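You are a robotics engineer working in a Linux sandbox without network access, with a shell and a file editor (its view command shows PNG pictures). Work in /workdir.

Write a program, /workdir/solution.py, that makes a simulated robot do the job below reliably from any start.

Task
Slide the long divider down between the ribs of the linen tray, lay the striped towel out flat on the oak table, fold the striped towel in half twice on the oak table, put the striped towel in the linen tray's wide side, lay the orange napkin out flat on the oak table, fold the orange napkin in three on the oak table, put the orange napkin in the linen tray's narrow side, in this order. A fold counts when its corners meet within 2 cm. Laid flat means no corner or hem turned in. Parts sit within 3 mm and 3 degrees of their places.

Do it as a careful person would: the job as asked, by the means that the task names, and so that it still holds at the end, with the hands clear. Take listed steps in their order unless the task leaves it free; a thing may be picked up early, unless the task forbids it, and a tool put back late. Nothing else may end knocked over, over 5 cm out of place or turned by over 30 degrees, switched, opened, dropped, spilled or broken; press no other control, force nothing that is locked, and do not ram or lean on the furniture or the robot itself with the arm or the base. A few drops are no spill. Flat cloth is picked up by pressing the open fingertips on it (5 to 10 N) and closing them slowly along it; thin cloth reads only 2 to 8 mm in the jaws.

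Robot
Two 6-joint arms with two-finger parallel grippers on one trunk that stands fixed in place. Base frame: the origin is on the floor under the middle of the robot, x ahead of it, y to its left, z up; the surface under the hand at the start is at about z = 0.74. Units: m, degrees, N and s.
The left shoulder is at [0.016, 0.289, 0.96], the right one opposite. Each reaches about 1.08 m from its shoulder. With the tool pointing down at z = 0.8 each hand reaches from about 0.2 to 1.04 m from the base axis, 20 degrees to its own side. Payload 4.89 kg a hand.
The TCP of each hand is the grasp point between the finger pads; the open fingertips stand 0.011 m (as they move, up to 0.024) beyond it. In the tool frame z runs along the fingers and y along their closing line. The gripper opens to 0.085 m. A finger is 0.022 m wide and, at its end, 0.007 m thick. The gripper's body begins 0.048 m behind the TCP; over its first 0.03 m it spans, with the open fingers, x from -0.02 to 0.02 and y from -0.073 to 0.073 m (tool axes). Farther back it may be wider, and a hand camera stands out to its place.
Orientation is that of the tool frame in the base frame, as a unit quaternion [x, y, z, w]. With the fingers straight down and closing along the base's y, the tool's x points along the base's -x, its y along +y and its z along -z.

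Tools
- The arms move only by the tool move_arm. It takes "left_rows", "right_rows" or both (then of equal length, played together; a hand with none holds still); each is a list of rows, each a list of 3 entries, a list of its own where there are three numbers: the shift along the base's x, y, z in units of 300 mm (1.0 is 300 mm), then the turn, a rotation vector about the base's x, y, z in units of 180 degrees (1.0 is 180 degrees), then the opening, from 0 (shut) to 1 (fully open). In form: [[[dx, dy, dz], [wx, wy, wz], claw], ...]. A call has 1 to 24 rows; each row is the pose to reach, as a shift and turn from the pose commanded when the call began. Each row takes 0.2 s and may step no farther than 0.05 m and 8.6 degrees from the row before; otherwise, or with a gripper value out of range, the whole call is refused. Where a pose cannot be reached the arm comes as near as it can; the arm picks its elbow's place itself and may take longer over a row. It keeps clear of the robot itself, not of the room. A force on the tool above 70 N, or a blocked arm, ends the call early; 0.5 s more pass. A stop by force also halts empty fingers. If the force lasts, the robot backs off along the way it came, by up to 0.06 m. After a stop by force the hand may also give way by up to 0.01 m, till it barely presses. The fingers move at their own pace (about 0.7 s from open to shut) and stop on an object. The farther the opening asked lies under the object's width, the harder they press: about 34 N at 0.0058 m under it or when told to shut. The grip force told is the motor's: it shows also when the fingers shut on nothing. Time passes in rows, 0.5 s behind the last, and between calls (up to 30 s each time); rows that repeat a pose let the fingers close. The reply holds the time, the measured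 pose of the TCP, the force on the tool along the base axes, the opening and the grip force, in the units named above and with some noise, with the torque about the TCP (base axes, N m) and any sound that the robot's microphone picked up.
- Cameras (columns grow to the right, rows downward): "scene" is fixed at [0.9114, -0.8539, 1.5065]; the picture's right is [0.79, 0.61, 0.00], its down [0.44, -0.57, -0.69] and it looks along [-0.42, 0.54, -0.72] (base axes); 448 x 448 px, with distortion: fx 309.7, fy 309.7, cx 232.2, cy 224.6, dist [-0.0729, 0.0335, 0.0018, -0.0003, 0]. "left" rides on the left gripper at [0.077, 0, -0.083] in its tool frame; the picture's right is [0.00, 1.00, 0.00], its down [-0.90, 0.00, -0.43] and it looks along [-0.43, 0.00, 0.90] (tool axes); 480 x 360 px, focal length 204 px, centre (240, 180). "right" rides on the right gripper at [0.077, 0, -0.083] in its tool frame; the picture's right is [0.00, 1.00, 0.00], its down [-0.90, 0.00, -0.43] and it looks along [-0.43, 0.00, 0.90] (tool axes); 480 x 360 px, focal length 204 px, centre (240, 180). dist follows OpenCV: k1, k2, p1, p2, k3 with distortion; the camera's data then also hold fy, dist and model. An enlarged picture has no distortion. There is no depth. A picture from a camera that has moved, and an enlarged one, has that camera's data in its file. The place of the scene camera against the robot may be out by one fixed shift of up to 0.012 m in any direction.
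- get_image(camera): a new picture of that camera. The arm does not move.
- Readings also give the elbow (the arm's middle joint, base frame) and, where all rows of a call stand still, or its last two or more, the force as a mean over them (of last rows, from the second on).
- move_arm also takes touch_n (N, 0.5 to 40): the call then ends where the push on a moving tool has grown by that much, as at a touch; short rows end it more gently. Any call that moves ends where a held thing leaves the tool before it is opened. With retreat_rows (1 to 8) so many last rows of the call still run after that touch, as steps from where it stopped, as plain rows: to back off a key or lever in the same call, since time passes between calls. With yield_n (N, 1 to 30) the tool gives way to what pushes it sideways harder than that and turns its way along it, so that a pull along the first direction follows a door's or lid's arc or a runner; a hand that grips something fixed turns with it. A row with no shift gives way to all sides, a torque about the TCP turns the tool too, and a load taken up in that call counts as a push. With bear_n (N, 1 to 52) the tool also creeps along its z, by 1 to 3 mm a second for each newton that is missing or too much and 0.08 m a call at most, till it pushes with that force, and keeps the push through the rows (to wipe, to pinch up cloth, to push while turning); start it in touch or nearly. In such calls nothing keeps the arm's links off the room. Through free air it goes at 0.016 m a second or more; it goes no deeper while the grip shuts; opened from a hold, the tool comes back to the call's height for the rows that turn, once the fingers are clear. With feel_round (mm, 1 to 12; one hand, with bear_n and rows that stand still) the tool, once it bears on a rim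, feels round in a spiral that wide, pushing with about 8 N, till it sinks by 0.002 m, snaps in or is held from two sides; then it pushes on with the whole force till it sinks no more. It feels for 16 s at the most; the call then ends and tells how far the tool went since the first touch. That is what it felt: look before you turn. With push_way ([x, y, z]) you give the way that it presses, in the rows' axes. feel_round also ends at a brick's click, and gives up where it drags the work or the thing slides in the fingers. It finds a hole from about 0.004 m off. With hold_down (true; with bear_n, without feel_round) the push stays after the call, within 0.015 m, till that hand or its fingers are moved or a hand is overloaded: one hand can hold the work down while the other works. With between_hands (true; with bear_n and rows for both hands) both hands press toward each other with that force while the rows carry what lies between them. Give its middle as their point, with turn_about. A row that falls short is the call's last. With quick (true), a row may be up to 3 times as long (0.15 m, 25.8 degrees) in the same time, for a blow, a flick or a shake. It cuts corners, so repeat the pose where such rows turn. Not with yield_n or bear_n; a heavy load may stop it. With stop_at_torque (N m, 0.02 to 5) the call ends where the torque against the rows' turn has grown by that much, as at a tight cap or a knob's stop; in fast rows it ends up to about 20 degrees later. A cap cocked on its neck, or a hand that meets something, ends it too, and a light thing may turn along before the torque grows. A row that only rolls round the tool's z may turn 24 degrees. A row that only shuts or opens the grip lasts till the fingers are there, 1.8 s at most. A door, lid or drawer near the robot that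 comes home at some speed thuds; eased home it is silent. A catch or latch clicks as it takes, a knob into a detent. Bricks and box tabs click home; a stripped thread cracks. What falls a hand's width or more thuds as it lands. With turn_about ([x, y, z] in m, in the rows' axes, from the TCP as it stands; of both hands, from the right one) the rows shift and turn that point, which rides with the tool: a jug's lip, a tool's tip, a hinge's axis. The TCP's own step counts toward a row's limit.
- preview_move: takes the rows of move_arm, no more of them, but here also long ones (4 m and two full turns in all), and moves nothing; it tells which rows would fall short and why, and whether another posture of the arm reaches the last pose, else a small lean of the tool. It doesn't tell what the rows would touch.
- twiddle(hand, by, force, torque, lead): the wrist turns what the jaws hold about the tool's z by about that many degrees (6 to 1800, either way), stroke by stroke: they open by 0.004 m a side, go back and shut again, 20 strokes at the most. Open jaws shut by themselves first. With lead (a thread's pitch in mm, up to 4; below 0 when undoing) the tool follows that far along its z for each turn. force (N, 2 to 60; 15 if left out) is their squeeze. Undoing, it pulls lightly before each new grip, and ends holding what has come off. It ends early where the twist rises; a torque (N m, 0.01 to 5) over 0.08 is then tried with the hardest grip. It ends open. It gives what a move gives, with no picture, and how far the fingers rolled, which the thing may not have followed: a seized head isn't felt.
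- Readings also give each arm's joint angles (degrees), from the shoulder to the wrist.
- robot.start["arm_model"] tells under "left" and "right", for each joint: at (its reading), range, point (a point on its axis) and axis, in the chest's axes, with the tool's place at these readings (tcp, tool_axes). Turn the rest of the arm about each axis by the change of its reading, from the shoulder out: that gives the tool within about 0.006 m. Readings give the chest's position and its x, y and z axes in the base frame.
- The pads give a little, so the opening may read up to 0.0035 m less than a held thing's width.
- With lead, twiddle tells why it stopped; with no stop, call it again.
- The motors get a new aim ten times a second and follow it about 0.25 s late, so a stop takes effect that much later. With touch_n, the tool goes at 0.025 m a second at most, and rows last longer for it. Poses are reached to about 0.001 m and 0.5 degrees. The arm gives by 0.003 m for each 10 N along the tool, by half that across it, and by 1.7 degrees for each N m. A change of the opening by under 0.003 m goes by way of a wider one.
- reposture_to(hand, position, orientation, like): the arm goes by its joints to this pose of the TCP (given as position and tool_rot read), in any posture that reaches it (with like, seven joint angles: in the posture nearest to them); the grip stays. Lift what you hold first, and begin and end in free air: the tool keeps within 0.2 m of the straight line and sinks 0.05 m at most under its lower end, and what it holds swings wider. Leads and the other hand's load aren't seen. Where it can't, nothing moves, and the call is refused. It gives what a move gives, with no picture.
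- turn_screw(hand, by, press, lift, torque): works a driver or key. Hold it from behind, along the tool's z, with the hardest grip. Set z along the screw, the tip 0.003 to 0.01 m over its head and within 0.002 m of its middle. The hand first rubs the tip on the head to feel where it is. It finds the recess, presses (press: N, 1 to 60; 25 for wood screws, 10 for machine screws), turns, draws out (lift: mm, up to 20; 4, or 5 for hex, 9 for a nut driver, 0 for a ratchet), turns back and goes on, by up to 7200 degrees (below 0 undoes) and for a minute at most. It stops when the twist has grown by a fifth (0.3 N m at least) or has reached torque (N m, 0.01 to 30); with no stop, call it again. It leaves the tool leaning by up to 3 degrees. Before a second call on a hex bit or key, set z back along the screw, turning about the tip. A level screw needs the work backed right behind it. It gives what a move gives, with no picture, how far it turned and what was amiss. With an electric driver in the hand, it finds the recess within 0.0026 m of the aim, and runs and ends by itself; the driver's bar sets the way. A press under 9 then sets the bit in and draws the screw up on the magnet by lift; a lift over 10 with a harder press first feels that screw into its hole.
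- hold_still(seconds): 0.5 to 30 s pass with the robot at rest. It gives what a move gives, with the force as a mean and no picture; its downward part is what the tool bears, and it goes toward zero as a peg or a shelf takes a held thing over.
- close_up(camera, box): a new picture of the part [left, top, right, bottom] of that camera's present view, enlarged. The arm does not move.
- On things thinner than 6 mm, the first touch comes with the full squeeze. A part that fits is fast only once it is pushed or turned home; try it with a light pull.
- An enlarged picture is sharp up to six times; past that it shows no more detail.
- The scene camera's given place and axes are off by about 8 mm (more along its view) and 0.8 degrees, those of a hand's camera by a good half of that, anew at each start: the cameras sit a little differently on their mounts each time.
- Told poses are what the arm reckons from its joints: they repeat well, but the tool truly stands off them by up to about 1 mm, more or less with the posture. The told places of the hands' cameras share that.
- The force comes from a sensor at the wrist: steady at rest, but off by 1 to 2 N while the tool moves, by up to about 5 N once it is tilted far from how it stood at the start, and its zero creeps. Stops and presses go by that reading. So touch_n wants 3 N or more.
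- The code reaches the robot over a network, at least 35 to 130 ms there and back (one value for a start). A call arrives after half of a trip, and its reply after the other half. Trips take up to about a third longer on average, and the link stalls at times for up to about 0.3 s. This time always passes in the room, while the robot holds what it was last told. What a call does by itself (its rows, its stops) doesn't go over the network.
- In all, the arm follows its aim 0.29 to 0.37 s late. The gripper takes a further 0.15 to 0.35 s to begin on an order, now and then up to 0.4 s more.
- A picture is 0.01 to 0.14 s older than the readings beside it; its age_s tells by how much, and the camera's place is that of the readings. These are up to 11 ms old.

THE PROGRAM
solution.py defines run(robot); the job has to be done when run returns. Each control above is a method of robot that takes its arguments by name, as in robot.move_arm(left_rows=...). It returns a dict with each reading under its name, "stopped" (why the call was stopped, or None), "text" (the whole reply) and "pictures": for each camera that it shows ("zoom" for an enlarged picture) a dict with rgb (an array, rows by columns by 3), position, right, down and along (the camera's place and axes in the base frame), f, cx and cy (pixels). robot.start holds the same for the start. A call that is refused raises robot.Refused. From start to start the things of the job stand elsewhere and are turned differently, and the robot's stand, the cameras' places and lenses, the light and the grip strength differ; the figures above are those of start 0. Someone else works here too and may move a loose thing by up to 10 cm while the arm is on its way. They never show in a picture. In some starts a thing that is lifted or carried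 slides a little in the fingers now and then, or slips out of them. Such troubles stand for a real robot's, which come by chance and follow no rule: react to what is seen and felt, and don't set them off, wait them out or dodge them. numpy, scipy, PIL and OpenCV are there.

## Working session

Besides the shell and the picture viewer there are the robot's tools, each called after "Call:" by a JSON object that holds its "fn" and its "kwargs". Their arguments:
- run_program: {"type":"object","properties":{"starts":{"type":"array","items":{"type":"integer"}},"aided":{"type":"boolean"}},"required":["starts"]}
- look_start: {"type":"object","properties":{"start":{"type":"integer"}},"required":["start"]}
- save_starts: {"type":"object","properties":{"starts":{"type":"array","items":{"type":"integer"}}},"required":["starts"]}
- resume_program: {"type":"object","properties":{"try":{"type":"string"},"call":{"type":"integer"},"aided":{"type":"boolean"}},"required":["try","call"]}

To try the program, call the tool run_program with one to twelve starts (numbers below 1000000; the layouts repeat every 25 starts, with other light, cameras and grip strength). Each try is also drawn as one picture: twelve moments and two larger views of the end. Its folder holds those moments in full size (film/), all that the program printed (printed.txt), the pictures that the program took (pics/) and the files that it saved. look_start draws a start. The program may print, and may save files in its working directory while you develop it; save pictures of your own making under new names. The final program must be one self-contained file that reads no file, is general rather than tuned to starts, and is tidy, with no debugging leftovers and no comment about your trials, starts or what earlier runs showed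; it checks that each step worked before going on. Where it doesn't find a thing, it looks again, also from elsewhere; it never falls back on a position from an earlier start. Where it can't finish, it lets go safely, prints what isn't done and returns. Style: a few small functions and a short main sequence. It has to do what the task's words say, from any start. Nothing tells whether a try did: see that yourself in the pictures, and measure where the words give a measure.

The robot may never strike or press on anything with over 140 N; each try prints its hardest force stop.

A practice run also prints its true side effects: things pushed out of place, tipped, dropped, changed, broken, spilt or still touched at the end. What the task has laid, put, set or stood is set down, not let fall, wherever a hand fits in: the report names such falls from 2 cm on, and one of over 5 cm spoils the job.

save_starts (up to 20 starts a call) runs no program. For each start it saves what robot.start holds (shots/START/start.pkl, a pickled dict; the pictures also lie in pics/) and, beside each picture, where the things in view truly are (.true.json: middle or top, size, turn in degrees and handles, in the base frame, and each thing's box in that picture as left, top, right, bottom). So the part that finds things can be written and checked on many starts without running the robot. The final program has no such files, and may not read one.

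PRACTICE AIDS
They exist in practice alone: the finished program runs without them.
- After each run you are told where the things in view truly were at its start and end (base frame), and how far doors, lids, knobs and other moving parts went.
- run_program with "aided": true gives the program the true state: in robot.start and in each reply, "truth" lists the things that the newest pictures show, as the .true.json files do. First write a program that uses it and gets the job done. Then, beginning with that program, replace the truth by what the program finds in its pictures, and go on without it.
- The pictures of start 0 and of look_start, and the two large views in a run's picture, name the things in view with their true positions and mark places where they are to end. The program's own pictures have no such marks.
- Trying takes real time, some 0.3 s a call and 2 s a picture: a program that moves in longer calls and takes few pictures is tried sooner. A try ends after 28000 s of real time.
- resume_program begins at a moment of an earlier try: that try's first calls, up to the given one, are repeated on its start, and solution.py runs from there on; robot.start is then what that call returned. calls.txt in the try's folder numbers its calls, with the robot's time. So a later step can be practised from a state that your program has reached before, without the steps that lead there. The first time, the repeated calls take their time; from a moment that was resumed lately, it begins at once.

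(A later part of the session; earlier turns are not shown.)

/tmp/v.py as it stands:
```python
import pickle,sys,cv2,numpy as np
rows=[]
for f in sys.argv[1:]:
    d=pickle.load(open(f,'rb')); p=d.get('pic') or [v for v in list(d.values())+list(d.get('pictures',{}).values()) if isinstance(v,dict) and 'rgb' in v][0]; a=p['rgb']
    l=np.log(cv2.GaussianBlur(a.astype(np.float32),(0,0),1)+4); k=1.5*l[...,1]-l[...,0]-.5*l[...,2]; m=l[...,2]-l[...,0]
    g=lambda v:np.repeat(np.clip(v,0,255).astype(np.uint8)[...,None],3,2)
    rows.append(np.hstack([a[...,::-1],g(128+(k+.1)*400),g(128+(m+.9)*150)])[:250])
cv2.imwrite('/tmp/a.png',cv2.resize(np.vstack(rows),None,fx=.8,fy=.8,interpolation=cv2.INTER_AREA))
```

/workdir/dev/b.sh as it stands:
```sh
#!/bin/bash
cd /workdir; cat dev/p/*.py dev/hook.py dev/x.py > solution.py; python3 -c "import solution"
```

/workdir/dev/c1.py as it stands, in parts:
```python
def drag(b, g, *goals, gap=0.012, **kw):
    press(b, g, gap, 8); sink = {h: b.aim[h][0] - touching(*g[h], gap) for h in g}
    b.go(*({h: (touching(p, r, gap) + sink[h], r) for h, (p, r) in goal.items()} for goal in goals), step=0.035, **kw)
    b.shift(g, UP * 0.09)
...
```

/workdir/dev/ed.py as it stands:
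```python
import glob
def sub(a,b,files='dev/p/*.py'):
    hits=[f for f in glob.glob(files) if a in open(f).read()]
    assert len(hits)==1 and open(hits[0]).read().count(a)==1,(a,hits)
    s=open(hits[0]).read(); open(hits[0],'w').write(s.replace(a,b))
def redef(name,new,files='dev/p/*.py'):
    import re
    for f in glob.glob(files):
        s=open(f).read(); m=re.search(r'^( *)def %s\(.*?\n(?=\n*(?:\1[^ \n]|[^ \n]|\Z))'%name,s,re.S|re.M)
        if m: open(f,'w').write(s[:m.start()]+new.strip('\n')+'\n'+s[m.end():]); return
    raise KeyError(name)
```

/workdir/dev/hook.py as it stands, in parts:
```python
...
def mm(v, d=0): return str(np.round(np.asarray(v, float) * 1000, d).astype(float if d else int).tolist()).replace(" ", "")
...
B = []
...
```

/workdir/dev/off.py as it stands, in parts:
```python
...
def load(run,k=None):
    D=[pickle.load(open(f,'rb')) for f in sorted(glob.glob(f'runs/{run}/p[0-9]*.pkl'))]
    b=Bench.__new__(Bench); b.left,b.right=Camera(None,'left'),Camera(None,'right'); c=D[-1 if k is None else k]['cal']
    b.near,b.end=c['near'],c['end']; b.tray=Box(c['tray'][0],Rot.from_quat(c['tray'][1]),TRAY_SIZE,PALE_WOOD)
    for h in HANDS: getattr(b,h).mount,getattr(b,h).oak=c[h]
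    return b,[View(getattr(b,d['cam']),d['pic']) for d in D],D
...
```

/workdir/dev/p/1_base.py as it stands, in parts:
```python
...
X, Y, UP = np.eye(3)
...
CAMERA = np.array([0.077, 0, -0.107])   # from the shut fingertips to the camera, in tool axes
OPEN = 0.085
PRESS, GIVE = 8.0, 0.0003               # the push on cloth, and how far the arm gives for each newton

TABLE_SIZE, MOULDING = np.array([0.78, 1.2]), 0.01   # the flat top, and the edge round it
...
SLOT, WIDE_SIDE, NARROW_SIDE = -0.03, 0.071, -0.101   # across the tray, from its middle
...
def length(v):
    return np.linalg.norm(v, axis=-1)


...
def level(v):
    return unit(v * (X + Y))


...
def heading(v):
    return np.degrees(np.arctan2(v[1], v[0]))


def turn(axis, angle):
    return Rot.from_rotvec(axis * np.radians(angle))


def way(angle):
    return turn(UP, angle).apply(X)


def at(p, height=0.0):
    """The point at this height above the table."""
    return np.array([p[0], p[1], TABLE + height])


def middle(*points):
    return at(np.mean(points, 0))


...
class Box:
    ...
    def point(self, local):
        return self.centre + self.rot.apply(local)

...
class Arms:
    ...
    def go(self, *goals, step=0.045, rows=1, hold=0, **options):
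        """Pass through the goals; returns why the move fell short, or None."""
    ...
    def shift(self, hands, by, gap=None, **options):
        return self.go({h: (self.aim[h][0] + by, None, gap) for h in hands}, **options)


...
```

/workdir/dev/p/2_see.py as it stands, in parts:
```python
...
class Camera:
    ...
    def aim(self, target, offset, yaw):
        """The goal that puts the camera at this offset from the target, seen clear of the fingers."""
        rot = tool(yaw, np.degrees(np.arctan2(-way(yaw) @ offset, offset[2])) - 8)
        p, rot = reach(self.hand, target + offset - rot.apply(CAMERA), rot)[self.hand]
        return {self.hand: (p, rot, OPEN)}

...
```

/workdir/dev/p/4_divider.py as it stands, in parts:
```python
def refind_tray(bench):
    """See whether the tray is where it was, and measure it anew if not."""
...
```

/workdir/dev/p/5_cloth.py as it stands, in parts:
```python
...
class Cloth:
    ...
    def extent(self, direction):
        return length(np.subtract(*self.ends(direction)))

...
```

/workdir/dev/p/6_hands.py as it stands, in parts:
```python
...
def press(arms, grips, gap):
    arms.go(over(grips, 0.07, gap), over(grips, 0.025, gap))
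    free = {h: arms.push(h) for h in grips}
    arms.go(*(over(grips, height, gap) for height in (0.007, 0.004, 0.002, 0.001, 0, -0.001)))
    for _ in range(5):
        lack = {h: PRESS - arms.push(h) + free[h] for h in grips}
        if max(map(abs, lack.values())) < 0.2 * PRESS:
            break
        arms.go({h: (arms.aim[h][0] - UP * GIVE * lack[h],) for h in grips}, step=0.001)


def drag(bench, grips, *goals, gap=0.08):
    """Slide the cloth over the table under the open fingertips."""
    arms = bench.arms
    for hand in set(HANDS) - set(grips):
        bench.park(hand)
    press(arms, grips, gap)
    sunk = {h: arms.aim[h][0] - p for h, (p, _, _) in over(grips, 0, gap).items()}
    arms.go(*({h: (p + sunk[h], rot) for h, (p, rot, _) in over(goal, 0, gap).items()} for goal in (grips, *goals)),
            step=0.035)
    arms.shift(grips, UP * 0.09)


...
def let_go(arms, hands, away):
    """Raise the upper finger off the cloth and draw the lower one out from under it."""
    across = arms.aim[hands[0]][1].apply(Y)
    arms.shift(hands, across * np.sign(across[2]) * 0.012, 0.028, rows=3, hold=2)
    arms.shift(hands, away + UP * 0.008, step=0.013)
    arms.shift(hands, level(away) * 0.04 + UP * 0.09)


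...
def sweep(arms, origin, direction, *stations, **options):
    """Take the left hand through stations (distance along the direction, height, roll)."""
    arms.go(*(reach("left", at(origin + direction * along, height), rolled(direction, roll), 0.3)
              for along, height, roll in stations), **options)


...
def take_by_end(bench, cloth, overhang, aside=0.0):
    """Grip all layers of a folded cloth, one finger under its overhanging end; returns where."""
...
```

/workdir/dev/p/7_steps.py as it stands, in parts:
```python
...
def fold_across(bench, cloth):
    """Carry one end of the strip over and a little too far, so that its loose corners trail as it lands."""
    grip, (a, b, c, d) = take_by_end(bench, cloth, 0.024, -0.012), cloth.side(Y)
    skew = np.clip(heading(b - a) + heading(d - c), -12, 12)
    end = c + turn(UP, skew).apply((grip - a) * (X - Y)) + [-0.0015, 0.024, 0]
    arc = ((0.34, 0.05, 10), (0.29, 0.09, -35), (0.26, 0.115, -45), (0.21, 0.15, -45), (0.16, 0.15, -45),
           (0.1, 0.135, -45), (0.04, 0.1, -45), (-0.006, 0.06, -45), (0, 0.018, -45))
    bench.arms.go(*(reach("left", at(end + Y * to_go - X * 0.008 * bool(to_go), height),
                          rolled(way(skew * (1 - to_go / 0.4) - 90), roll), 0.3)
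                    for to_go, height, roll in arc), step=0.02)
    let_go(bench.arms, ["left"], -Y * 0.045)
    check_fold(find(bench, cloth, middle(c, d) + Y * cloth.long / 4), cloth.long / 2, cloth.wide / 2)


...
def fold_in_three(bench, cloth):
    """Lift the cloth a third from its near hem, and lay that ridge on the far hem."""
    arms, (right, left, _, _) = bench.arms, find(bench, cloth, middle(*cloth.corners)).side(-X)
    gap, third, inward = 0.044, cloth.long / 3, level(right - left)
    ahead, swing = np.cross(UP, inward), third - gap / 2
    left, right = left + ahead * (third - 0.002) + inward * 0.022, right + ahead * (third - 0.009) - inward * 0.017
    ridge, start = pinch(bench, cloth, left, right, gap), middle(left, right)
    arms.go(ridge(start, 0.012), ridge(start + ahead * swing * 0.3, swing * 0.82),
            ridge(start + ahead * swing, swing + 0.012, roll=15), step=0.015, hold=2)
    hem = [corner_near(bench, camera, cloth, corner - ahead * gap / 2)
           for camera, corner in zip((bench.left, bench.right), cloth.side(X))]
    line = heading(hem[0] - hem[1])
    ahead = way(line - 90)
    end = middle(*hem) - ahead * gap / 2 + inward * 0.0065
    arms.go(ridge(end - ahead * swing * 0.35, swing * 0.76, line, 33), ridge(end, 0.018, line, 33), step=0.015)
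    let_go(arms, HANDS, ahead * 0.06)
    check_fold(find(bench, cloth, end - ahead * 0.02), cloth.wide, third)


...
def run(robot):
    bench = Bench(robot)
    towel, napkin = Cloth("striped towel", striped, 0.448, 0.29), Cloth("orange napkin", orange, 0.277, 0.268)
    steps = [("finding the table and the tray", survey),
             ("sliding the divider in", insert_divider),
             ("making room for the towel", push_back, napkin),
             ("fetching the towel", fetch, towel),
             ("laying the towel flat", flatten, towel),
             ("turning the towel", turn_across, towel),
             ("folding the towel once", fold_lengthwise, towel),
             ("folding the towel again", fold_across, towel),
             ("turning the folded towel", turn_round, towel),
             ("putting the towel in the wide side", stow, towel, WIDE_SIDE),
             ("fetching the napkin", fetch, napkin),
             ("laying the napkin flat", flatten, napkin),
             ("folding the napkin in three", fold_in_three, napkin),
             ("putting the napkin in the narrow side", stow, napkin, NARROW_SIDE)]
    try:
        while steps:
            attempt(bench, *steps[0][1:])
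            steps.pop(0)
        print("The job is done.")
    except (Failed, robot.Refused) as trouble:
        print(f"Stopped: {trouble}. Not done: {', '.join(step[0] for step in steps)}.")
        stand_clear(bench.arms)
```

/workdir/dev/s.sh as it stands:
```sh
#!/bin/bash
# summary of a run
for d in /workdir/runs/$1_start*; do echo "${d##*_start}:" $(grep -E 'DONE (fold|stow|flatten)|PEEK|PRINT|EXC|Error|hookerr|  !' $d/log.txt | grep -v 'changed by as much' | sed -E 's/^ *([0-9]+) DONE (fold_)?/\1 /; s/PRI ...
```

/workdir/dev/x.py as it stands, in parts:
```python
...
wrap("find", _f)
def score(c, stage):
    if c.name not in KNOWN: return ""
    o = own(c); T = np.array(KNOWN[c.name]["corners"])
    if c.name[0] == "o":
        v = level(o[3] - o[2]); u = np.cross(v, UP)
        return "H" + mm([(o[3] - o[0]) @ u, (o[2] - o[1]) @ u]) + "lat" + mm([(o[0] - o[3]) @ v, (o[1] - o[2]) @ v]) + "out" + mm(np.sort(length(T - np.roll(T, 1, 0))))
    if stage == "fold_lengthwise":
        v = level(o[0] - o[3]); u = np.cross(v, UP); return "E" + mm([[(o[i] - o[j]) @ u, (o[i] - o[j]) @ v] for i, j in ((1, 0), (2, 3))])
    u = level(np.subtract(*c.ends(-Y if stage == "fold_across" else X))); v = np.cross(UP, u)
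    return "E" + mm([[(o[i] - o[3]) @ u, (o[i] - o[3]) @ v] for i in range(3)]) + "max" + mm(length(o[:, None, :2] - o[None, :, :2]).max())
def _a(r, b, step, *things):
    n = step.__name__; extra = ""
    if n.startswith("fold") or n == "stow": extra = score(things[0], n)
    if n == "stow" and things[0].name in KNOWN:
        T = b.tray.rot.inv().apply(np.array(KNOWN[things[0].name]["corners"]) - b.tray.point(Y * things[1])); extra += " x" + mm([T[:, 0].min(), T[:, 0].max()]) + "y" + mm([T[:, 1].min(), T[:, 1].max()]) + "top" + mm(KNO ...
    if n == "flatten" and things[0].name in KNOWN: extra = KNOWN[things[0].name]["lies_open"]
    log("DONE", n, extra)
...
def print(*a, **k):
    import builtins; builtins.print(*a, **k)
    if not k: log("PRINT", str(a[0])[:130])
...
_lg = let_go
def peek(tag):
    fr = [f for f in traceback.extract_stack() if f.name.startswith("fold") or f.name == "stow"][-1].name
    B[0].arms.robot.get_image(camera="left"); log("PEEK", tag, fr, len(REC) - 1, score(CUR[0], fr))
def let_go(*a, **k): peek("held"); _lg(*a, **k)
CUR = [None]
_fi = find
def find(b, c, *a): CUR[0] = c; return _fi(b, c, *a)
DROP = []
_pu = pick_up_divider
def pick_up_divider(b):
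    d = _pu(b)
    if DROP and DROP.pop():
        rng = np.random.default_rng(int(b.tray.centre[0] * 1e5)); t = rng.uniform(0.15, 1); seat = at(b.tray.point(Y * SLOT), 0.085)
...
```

```bash
cd /workdir; bash dev/s.sh 053
```

```text
0: 135 ! left would meet the other arm; short by 0.024| 171 ! left would meet the other arm; short by 0.024| 223 ! left would meet the other arm; short by 0.023|255 fl 1.0|held E[[-2,-7],[1,-9]]|308 F1 E[[-2,-7],[1,-9]]|held E[[-20,9],[1,19],[8,1]]max29|366 F2 E[[10,7],[9,7],[9,0]]max12|held E[[16,-4],[4,-3],[-6,-3]]max22|pat E[[-9,-3],[-7,-4],[-8,-1]]max9|pat E[[-1,4],[-6,-4],[-8,-1]]max9|496 stow E[[-1,4],[-5,-2],[-7,-1]]max7 x[-96,140]y[-80,71]top31| 560 ! left would meet the other arm; short by 0.021|598 fl 0.99|held H[84,84]lat[-3,7]| 624 ! left hand out of reach, : row 5 (row 5: joint 3 at its end (1 is at the shoulder); short by 0.01| 625 ! left hand out of reach, : row 1 (row 1: joint 3 at its end (1 is at the shoulder); short by 0.028|631 F3 H[83,84]lat[0,8]|held H[70,68]lat[0,8]|pat H[74,68]lat[-3,7]|pat H[74,68]lat[-3,7]|724 stow H[67,69]lat[2,9] x[-122,159]y[-46,62]top29| 724 The job is done.|
10: 215 fl 1.0|held E[[-2,-5],[3,-8]]|268 F1 E[[-2,-5],[3,-8]]|held E[[-20,8],[3,24],[7,3]]max28|328 F2 E[[12,9],[10,9],[8,2]]max15| 389 ! left would meet the robot's body; short by 0.03| 401 ! left would meet the robot's body; short by 0.012| 411 ! left would meet the robot's body; short by 0.004| 460 Stopped: the striped towel does not come to the table's edge. Not done: putting the towel in the wide side, fetching the napkin, l|
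11: 253 fl 1.0|held E[[-2,-6],[3,-7]]|306 F1 E[[-2,-6],[3,-7]]|held E[[-32,11],[-29,7],[8,3]]max41|366 F2 E[[4,11],[2,8],[8,2]]max11|held E[[14,-8],[6,-7],[1,-4]]max17|pat E[[-5,-6],[0,-4],[-7,-2]]max8|pat E[[-4,-4],[-1,-4],[-8,-2]]max8|500 stow E[[-3,-4],[0,-4],[-7,-2]]max7 x[-96,136]y[-76,70]top28|588 fl 1.0|held H[79,91]lat[5,8]|620 F3 H[80,92]lat[4,8]|held H[73,100]lat[7,16]|pat H[78,100]lat[5,15]|pat H[79,100]lat[6,15]|715 stow H[80,100]lat[5,14] x[-130,147]y[-63,42]top17| 715 The job is done.|
14: 212 fl 1.0|held E[[-3,-7],[3,-9]]|263 F1 E[[-3,-7],[3,-9]]|held E[[-14,11],[5,30],[9,3]]max30|326 F2 E[[16,8],[14,8],[9,2]]max17|held E[[6,2],[2,-1],[1,1]]max6|pat E[[-12,0],[-9,-1],[-8,0]]max12|pat E[[-5,10],[-9,-1],[-8,0]]max12|458 stow E[[-5,10],[-9,-1],[-8,0]]max12 x[-91,140]y[-77,80]top28|552 fl 1.0|held H[75,93]lat[3,9]| 584 ! left hand out of reach, : row 3 (row 3: joint 3 at its end (1 is at the shoulder); short by 0.008|590 F3 H[76,93]lat[2,10]|held H[73,100]lat[6,15]|pat H[74,100]lat[5,14]|pat H[74,100]lat[4,14]|690 stow H[71,101]lat[6,17] x[-131,149]y[-59,46]top18| 690 The job is done.|
16: 62 Trying again: the divider slipped out of the fingers.|281 fl 1.0|held E[[-2,-8],[0,-8]]|334 F1 E[[-2,-9],[1,-8]]|held E[[-18,4],[-18,8],[8,1]]max27|391 F2 E[[4,2],[0,2],[8,-1]]max8|held E[[-48,56],[-44,53],[-52,53]]max74|pat E[[-57,54],[-50,54],[-58,51]]max79|pat E[[-53,58],[-50,55],[-58,52]]max78|524 stow E[[-52,58],[-49,56],[-57,53]]max78 x[-84,146]y[-78,72]top26|618 fl 1.0|held H[74,94]lat[7,11]| 643 ! left hand out of reach, : row 3 (row 3: joint 3 at its end (1 is at the shoulder); short by 0.034|650 F3 H[73,95]lat[6,9]|held H[62,83]lat[-1,16]|pat H[69,83]lat[8,16]|pat H[70,86]lat[7,15]|752 stow H[69,87]lat[9,15] x[-122,153]y[-48,49]top22| 752 The job is done.|
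17: 203 fl 1.0|held E[[-3,-7],[3,-9]]|254 F1 E[[-3,-7],[2,-9]]|held E[[-16,6],[-1,24],[9,2]]max25|312 F2 E[[9,3],[6,3],[9,1]]max10|held E[[-52,50],[-55,49],[-57,47]]max74|pat E[[-61,53],[-56,54],[-59,50]]max81|pat E[[-53,61],[-56,54],[-58,50]]max81|440 stow E[[-55,60],[-58,53],[-60,49]]max82 x[-86,145]y[-78,78]top27|527 fl 1.0|held H[78,87]lat[5,7]| 554 ! left hand out of reach, : row 5 (row 5: joint 3 at its end (1 is at the shoulder); short by 0.006| 555 ! left hand out of reach, : row 1 (row 1: joint 3 at its end (1 is at the shoulder); short by 0.028|561 F3 H[80,85]lat[4,6]|held H[79,79]lat[5,9]|pat H[83,79]lat[0,8]|pat H[83,73]lat[-1,6]|659 stow H[94,73]lat[0,6] x[-126,152]y[-57,46]top20| 659 The job is done.|
5: 255 fl 1.0|held E[[-2,-8],[3,-4]]|304 F1 E[[-2,-7],[4,-4]]|held E[[-19,7],[-3,32],[4,4]]max32|364 F2 E[[7,4],[6,7],[4,4]]max9|held E[[12,4],[9,-1],[1,-1]]max12|pat E[[-8,1],[-6,-3],[-6,-2]]max8|pat E[[-3,6],[-6,-3],[-5,-2]]max9|494 stow E[[-3,7],[-6,-3],[-5,-2]]max10 x[-93,140]y[-76,78]top29|577 fl 0.99|held H[87,98]lat[3,9]|611 F3 H[88,100]lat[2,13]|held H[85,71]lat[-5,10]|pat H[94,70]lat[0,10]|pat H[94,70]lat[0,11]|705 stow H[95,70]lat[1,10] x[-128,151]y[-52,44]top20| 705 The job is done.|
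8: 218 fl 0.99|held E[[-1,-6],[3,-8]]|273 F1 E[[-1,-6],[2,-8]]|held E[[-23,5],[-9,27],[7,3]]max30|334 F2 E[[5,-1],[3,1],[7,2]]max8|held E[[-46,59],[-47,58],[-49,53]]max75|pat E[[-60,58],[-54,58],[-59,49]]max83|pat E[[-55,64],[-54,59],[-59,49]]max84| 477 ! stopped in row 1 (left hand): the force on the tool passed its limit at 127 N (the readings are from after the stop) CP|484 stow E[[-16,45],[3,41],[-12,32]]max47 x[86,196]y[5,141]top415| 589 ! stopped in row 13 (left hand): the force on the tool passed its limit at 70 N (the readings are from after the stop) CP| 618 ! stopped in row 4 (left hand): the force on the tool passed its limit at 70 N (the readings are from after the stop) CP|697 fl 0.97|held H[249,90]lat[-108,-7]| 727 ! left hand out of reach, : row 2 (row 2: joint 3 at its end (1 is at the shoulder); short by 0.028| 734 Stopped: the outline of the folded orange napkin is 18 cm off. Not done: folding the napkin in three, putting the napkin in the na|
```

```bash
cd /workdir; sed -n '/DONE fold_across/,$p' runs/053_start10/log.txt | cut -c1-140; sed -n '/DONE turn_round/,/DONE stow/p' runs/053_start8/log.txt | cut -c1-140; grep -n -B3 -A2 " 47[5-7]\." runs/053_start8/calls.txt | cut -c1-200 | head -12; R=0.22 C=5 python3 dev/v.py 053 'turn_round|bring_over_edge s' 10; grep -n "preview" dev/*.py | head -3 | cut -c1-300
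```

```text
 328 DONE fold_across E[[12,9],[10,9],[8,2]]max15
 348 see 79 turn_round s [143,-21] sides [224,157,224,146] own [16,3,7,9] open 0.27 top 30 err [12,8,9,6]
 376 see 80 turn_round s [138,-24] sides [226,142,224,162] own [14,2,6,9] open 0.26 top 29 err [4,14,8,1]
 376 DONE turn_round 
 389   ! left hand out of reach, : row 20 (row 20: the arm would meet the robot's body; short by 0.03 m and 0.0 degrees)
 394 see 81 bring_over_edge s [100,487] sides [227,146,236,156] own [14,3,6,8] open 0.27 top 29 err [2,1,24,11]
 401   ! left hand out of reach, : row 2 (row 2: the arm would meet the robot's body; short by 0.012 m and 0.0 degrees)
 406 see 82 bring_over_edge s [101,505] sides [225,144,234,158] own [14,3,6,8] open 0.27 top 29 err [3,1,21,9]
 411   ! left hand out of reach, : row 2 (row 2: the arm would meet the robot's body; short by 0.004 m and 0.0 degrees)
 424 see 83 bring_over_edge s [101,505] sides [227,144,234,156] own [14,3,6,8] open 0.27 top 29 err [3,1,21,10]
 441 see 84 bring_over_edge s [102,674] sides [220,144,228,158] own [15,3,6,8] open 0.26 top 29 err [2,0,14,6]
 460 see 85 bring_over_edge s [101,735] sides [220,142,224,158] own [15,3,7,8] open 0.26 top 29 err [5,9,6,1]
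 460 RAISE take_by_end Failed("the striped towel does not come to the table's edge")
 460 RAISE attempt Failed("the striped towel does not come to the table's edge")
 460 PRINT Stopped: the striped towel does not come to the table's edge. Not done: putting the towel in the wide side, fetching the napkin, 
 384 DONE turn_round 
 405 see 75 bring_over_edge s [102,676] sides [222,148,224,158] own [10,7,6,7] open 0.27 top 30 err [3,8,4,3]
 421 see 76 bring_over_edge s [103,733] sides [210,150,222,156] own [12,10,6,8] open 0.27 top 29 err [5,3,7,4]
 432 bite 4.4 over [29,23] [21,30]
 447 PEEK held stow 77 E[[-46,59],[-47,58],[-49,53]]max75
 455 see 78 stow s [481,440] sides [230,150,230,154] own [84,7,10,77] open 0.27 top 32 err [3,4,10,12]
 455 PEEK pat stow 79 E[[-60,58],[-54,58],[-59,49]]max83
 466 PEEK pat stow 80 E[[-55,64],[-54,59],[-59,49]]max84
 477   ! stopped in row 1 (left hand): the force on the tool passed its limit at 127 N (the readings are from after the stop) CP
 484 see 82 stow s [720,508] sides [360,191,244,149] own [56,20,20,38] open 0.1 top 415 err [42,95,234,194]
 484 DONE stow E[[-16,45],[3,41],[-12,32]]max47 x[86,196]y[5,141]top415
284-284 471.6 s move_arm
285-285 472.9 s move_arm
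286-286 474.2 s move_arm
287:287 475.4 s move_arm
288:288 477.1 s move_arm
289-289 478.7 s move_arm
290-290 479.8 s move_arm
```

View /tmp/a.png

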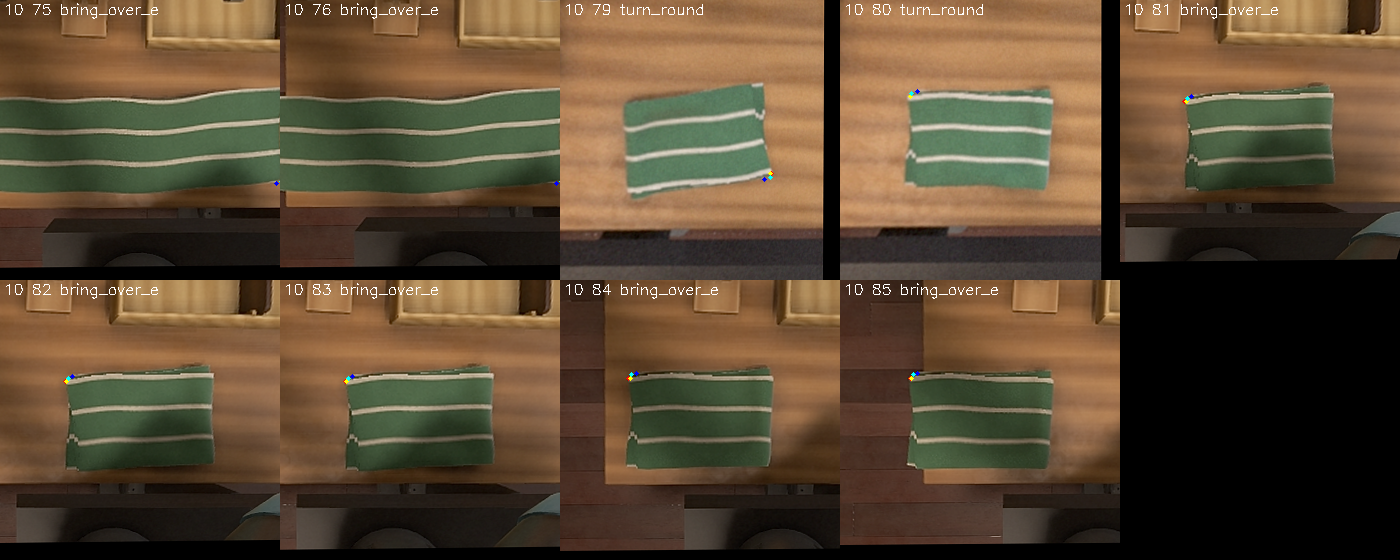

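```bash
cd /workdir; cat > /tmp/e.py <<'E'
exec(open('dev/ed.py').read())
redef('stow','''
def stow(bench, cloth, side, aside, roll):
    """Let the folded cloth hang from one end, set its foot down at the tray's far wall and lay it in."""
    arms, tray = bench.arms, refind_tray(bench)
    edge, long = take_by_end(bench, cloth, 0.027, aside), cloth.extent(Y)
    end, along = at(tray.point([-0.1, side, 0])), tray.rot.apply(X)
    peek("grip")
    sweep(arms, edge, -Y, (0.02, 0.05, 15), (0.05, 0.09, roll - 20), (0.08, 0.16, roll - 15),
          (0.1, long + 0.075, roll - 10), step=0.025)
    peek("hang")
    if cloth.name[0] == "o" and VAR():
        brink = end - along * (end[0] - bench.near + MOULDING) / along[0]
        wall = length(end - brink) - 0.077
        sweep(arms, brink, along, (-0.025, long + 0.075, 35), step=0.03, hold=4)
        sweep(arms, brink, along, (-0.025, 0.035, 42), step=0.03)
        peek("low")
        sweep(arms, brink, along, (wall - 0.09, 0.035, 35), (wall - 0.02, 0.08, 30), step=0.02)
        peek("flat")
        sweep(arms, brink, along, (wall + 0.08, 0.075, 30), (wall + 0.2, 0.04, 28), (wall + 0.285, 0.024, 22), step=0.02)
        let_go(arms, ["left"], along * 0.03)
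    else:
        sweep(arms, end, along, (long + 0.025, long + 0.075, roll), step=0.03, hold=6)
        peek("over")
        sweep(arms, end, along, (long + 0.025, long - 0.005, roll), (long - 0.08, long - 0.045, roll),
              (0.04, 0.05, roll + 10), (0.015, 0.026, 28), (0, 0.024, 28), step=0.02)
        let_go(arms, ["left"], -along * 0.035)
    find(bench, cloth, at(tray.point(Y * side)))
''')
sub('stow, towel, WIDE_SIDE)','stow, towel, WIDE_SIDE, 0.012, -10)')
sub('stow, napkin, NARROW_SIDE)','stow, napkin, NARROW_SIDE, 0, 18)')
sub('for goal in (grips, *goals)),','for goal in goals),')
sub('''    arms.shift(hands, level(away) * 0.04 + UP * 0.09)''','''    righted = turn(np.cross(UP, level(away)), -15)
    arms.go({h: (arms.aim[h][0] + level(away) * 0.02 + UP * 0.09, righted * arms.aim[h][1]) for h in hands})''')
s=open('dev/p/6_hands.py').read().replace(', -12)',', LEAN)').replace('''    for _ in range(5):
        front, back''','''    for _ in range(8):
        front, back'''); open('dev/p/6_hands.py','w').write(s)
sub('OPEN = 0.085\n','OPEN = 0.085\nLEAN = -17                              # keeps the wrist off the robot\'s body at the table\'s near edge\n')
sub('[-0.0015, 0.024, 0]','[-0.0045, 0.027, 0]')
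sub('''    line = heading(hem[0] - hem[1])
    ahead = way(line - 90)
    end = middle(*hem) - ahead * gap / 2 + inward * 0.0065''','''    line = heading(hem[0] - hem[1]) + 1.7
    ahead = way(line - 90)
    end = middle(*hem) - ahead * (gap / 2 + 0.007) + inward * 0.009''')
sub('''        return "H" + mm([(o[3] - o[0]) @ u, (o[2] - o[1]) @ u]) + "lat" + mm([(o[0] - o[3]) @ v, (o[1] - o[2]) @ v]) + "out" + mm(np.sort(length(T - np.roll(T, 1, 0))))''','''        if np.ptp(o[:, 2]) > 0.06: return "D" + mm([length(o[3] - o[0]), length(o[2] - o[1])])
        s = "H" + mm([(o[3] - o[0]) @ u, (o[2] - o[1]) @ u]) + "lat" + mm([(o[0] - o[3]) @ v, (o[1] - o[2]) @ v])
        if seen:
            w = c.spots @ v; A, Z = (c.spots[abs(w - e) < 0.012] @ u for e in (w.max() - 0.018, w.min() + 0.018))
            s += "in" + mm([o[0] @ u - A.min(), o[1] @ u - Z.min(), Z.max() - o[2] @ u, A.max() - o[3] @ u])
        return s
    if not seen and stage == "stow": return "D" + mm(length(o - np.median(o, 0)))''','dev/x.py')
sub('def score(c, stage):','def score(c, stage, seen=False):','dev/x.py')
sub('score(things[0], n)','score(things[0], n, True)','dev/x.py')
sub('def let_go(*a, **k): peek("held"); _lg(*a, **k)','''def let_go(*a, **k):
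    if traceback.extract_stack()[-2].name == "stow": peek("held")
    _lg(*a, **k)
def VAR(): return B[0].end > 0.7
ONLY = lambda: "s" if B[0].near < 0.215 else "o"
_at = attempt
def attempt(b, step, *things):
    if ONLY and things and (things[0].name[0] if step.__name__ != "push_back" else "s") != ONLY(): return
    return _at(b, step, *things)''','dev/x.py')
E
python3 /tmp/e.py && bash dev/b.sh; sed -i "s/grep -v 'changed by as much'/grep -vE 'changed by as much|other arm; short by 0.0[012]'/" dev/s.sh; python3 - <<'E'
import json,glob
o=[]
for s in range(25):
    for f in glob.glob(f'/workdir/shots/{s}/**/*scene*.true.json',recursive=True)[:1]:
        t=json.load(open(f)); t=t if isinstance(t,list) else t.get('things',t)
        T={x['name']:x for x in t}; o.append((s,T['oak table']['top'][:2],round(T['linen tray']['centre'][0]-T['oak table']['top'][0],3)))
print(o)
E
```

```text
[(0, [0.58, 0.02], 0.011), (1, [0.63, 0.07], 0.023), (2, [0.63, 0.22], 0.032), (3, [0.63, 0.12], 0.027), (4, [0.73, 0.07], 0.016), (5, [0.58, 0.12], 0.039), (6, [0.68, 0.17], 0.05), (7, [0.68, 0.07], 0.031), (8, [0.63, 0.07], 0.057), (9, [0.68, 0.22], 0.032), (10, [0.58, 0.07], 0.025), (11, [0.58, 0.17], 0.013), (12, [0.63, 0.12], 0.033), (13, [0.63, 0.02], 0.059), (14, [0.68, 0.12], 0.024), (15, [0.68, 0.12], 0.035), (16, [0.58, 0.07], 0.028), (17, [0.63, 0.02], 0.04), (18, [0.63, 0.12], 0.046), (19, [0.58, 0.12], 0.016), (20, [0.58, 0.12], 0.038), (21, [0.63, 0.07], 0.047), (22, [0.58, 0.12], 0.025), (23, [0.58, 0.17], 0.053), (24, [0.58, 0.07], 0.049)]
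```

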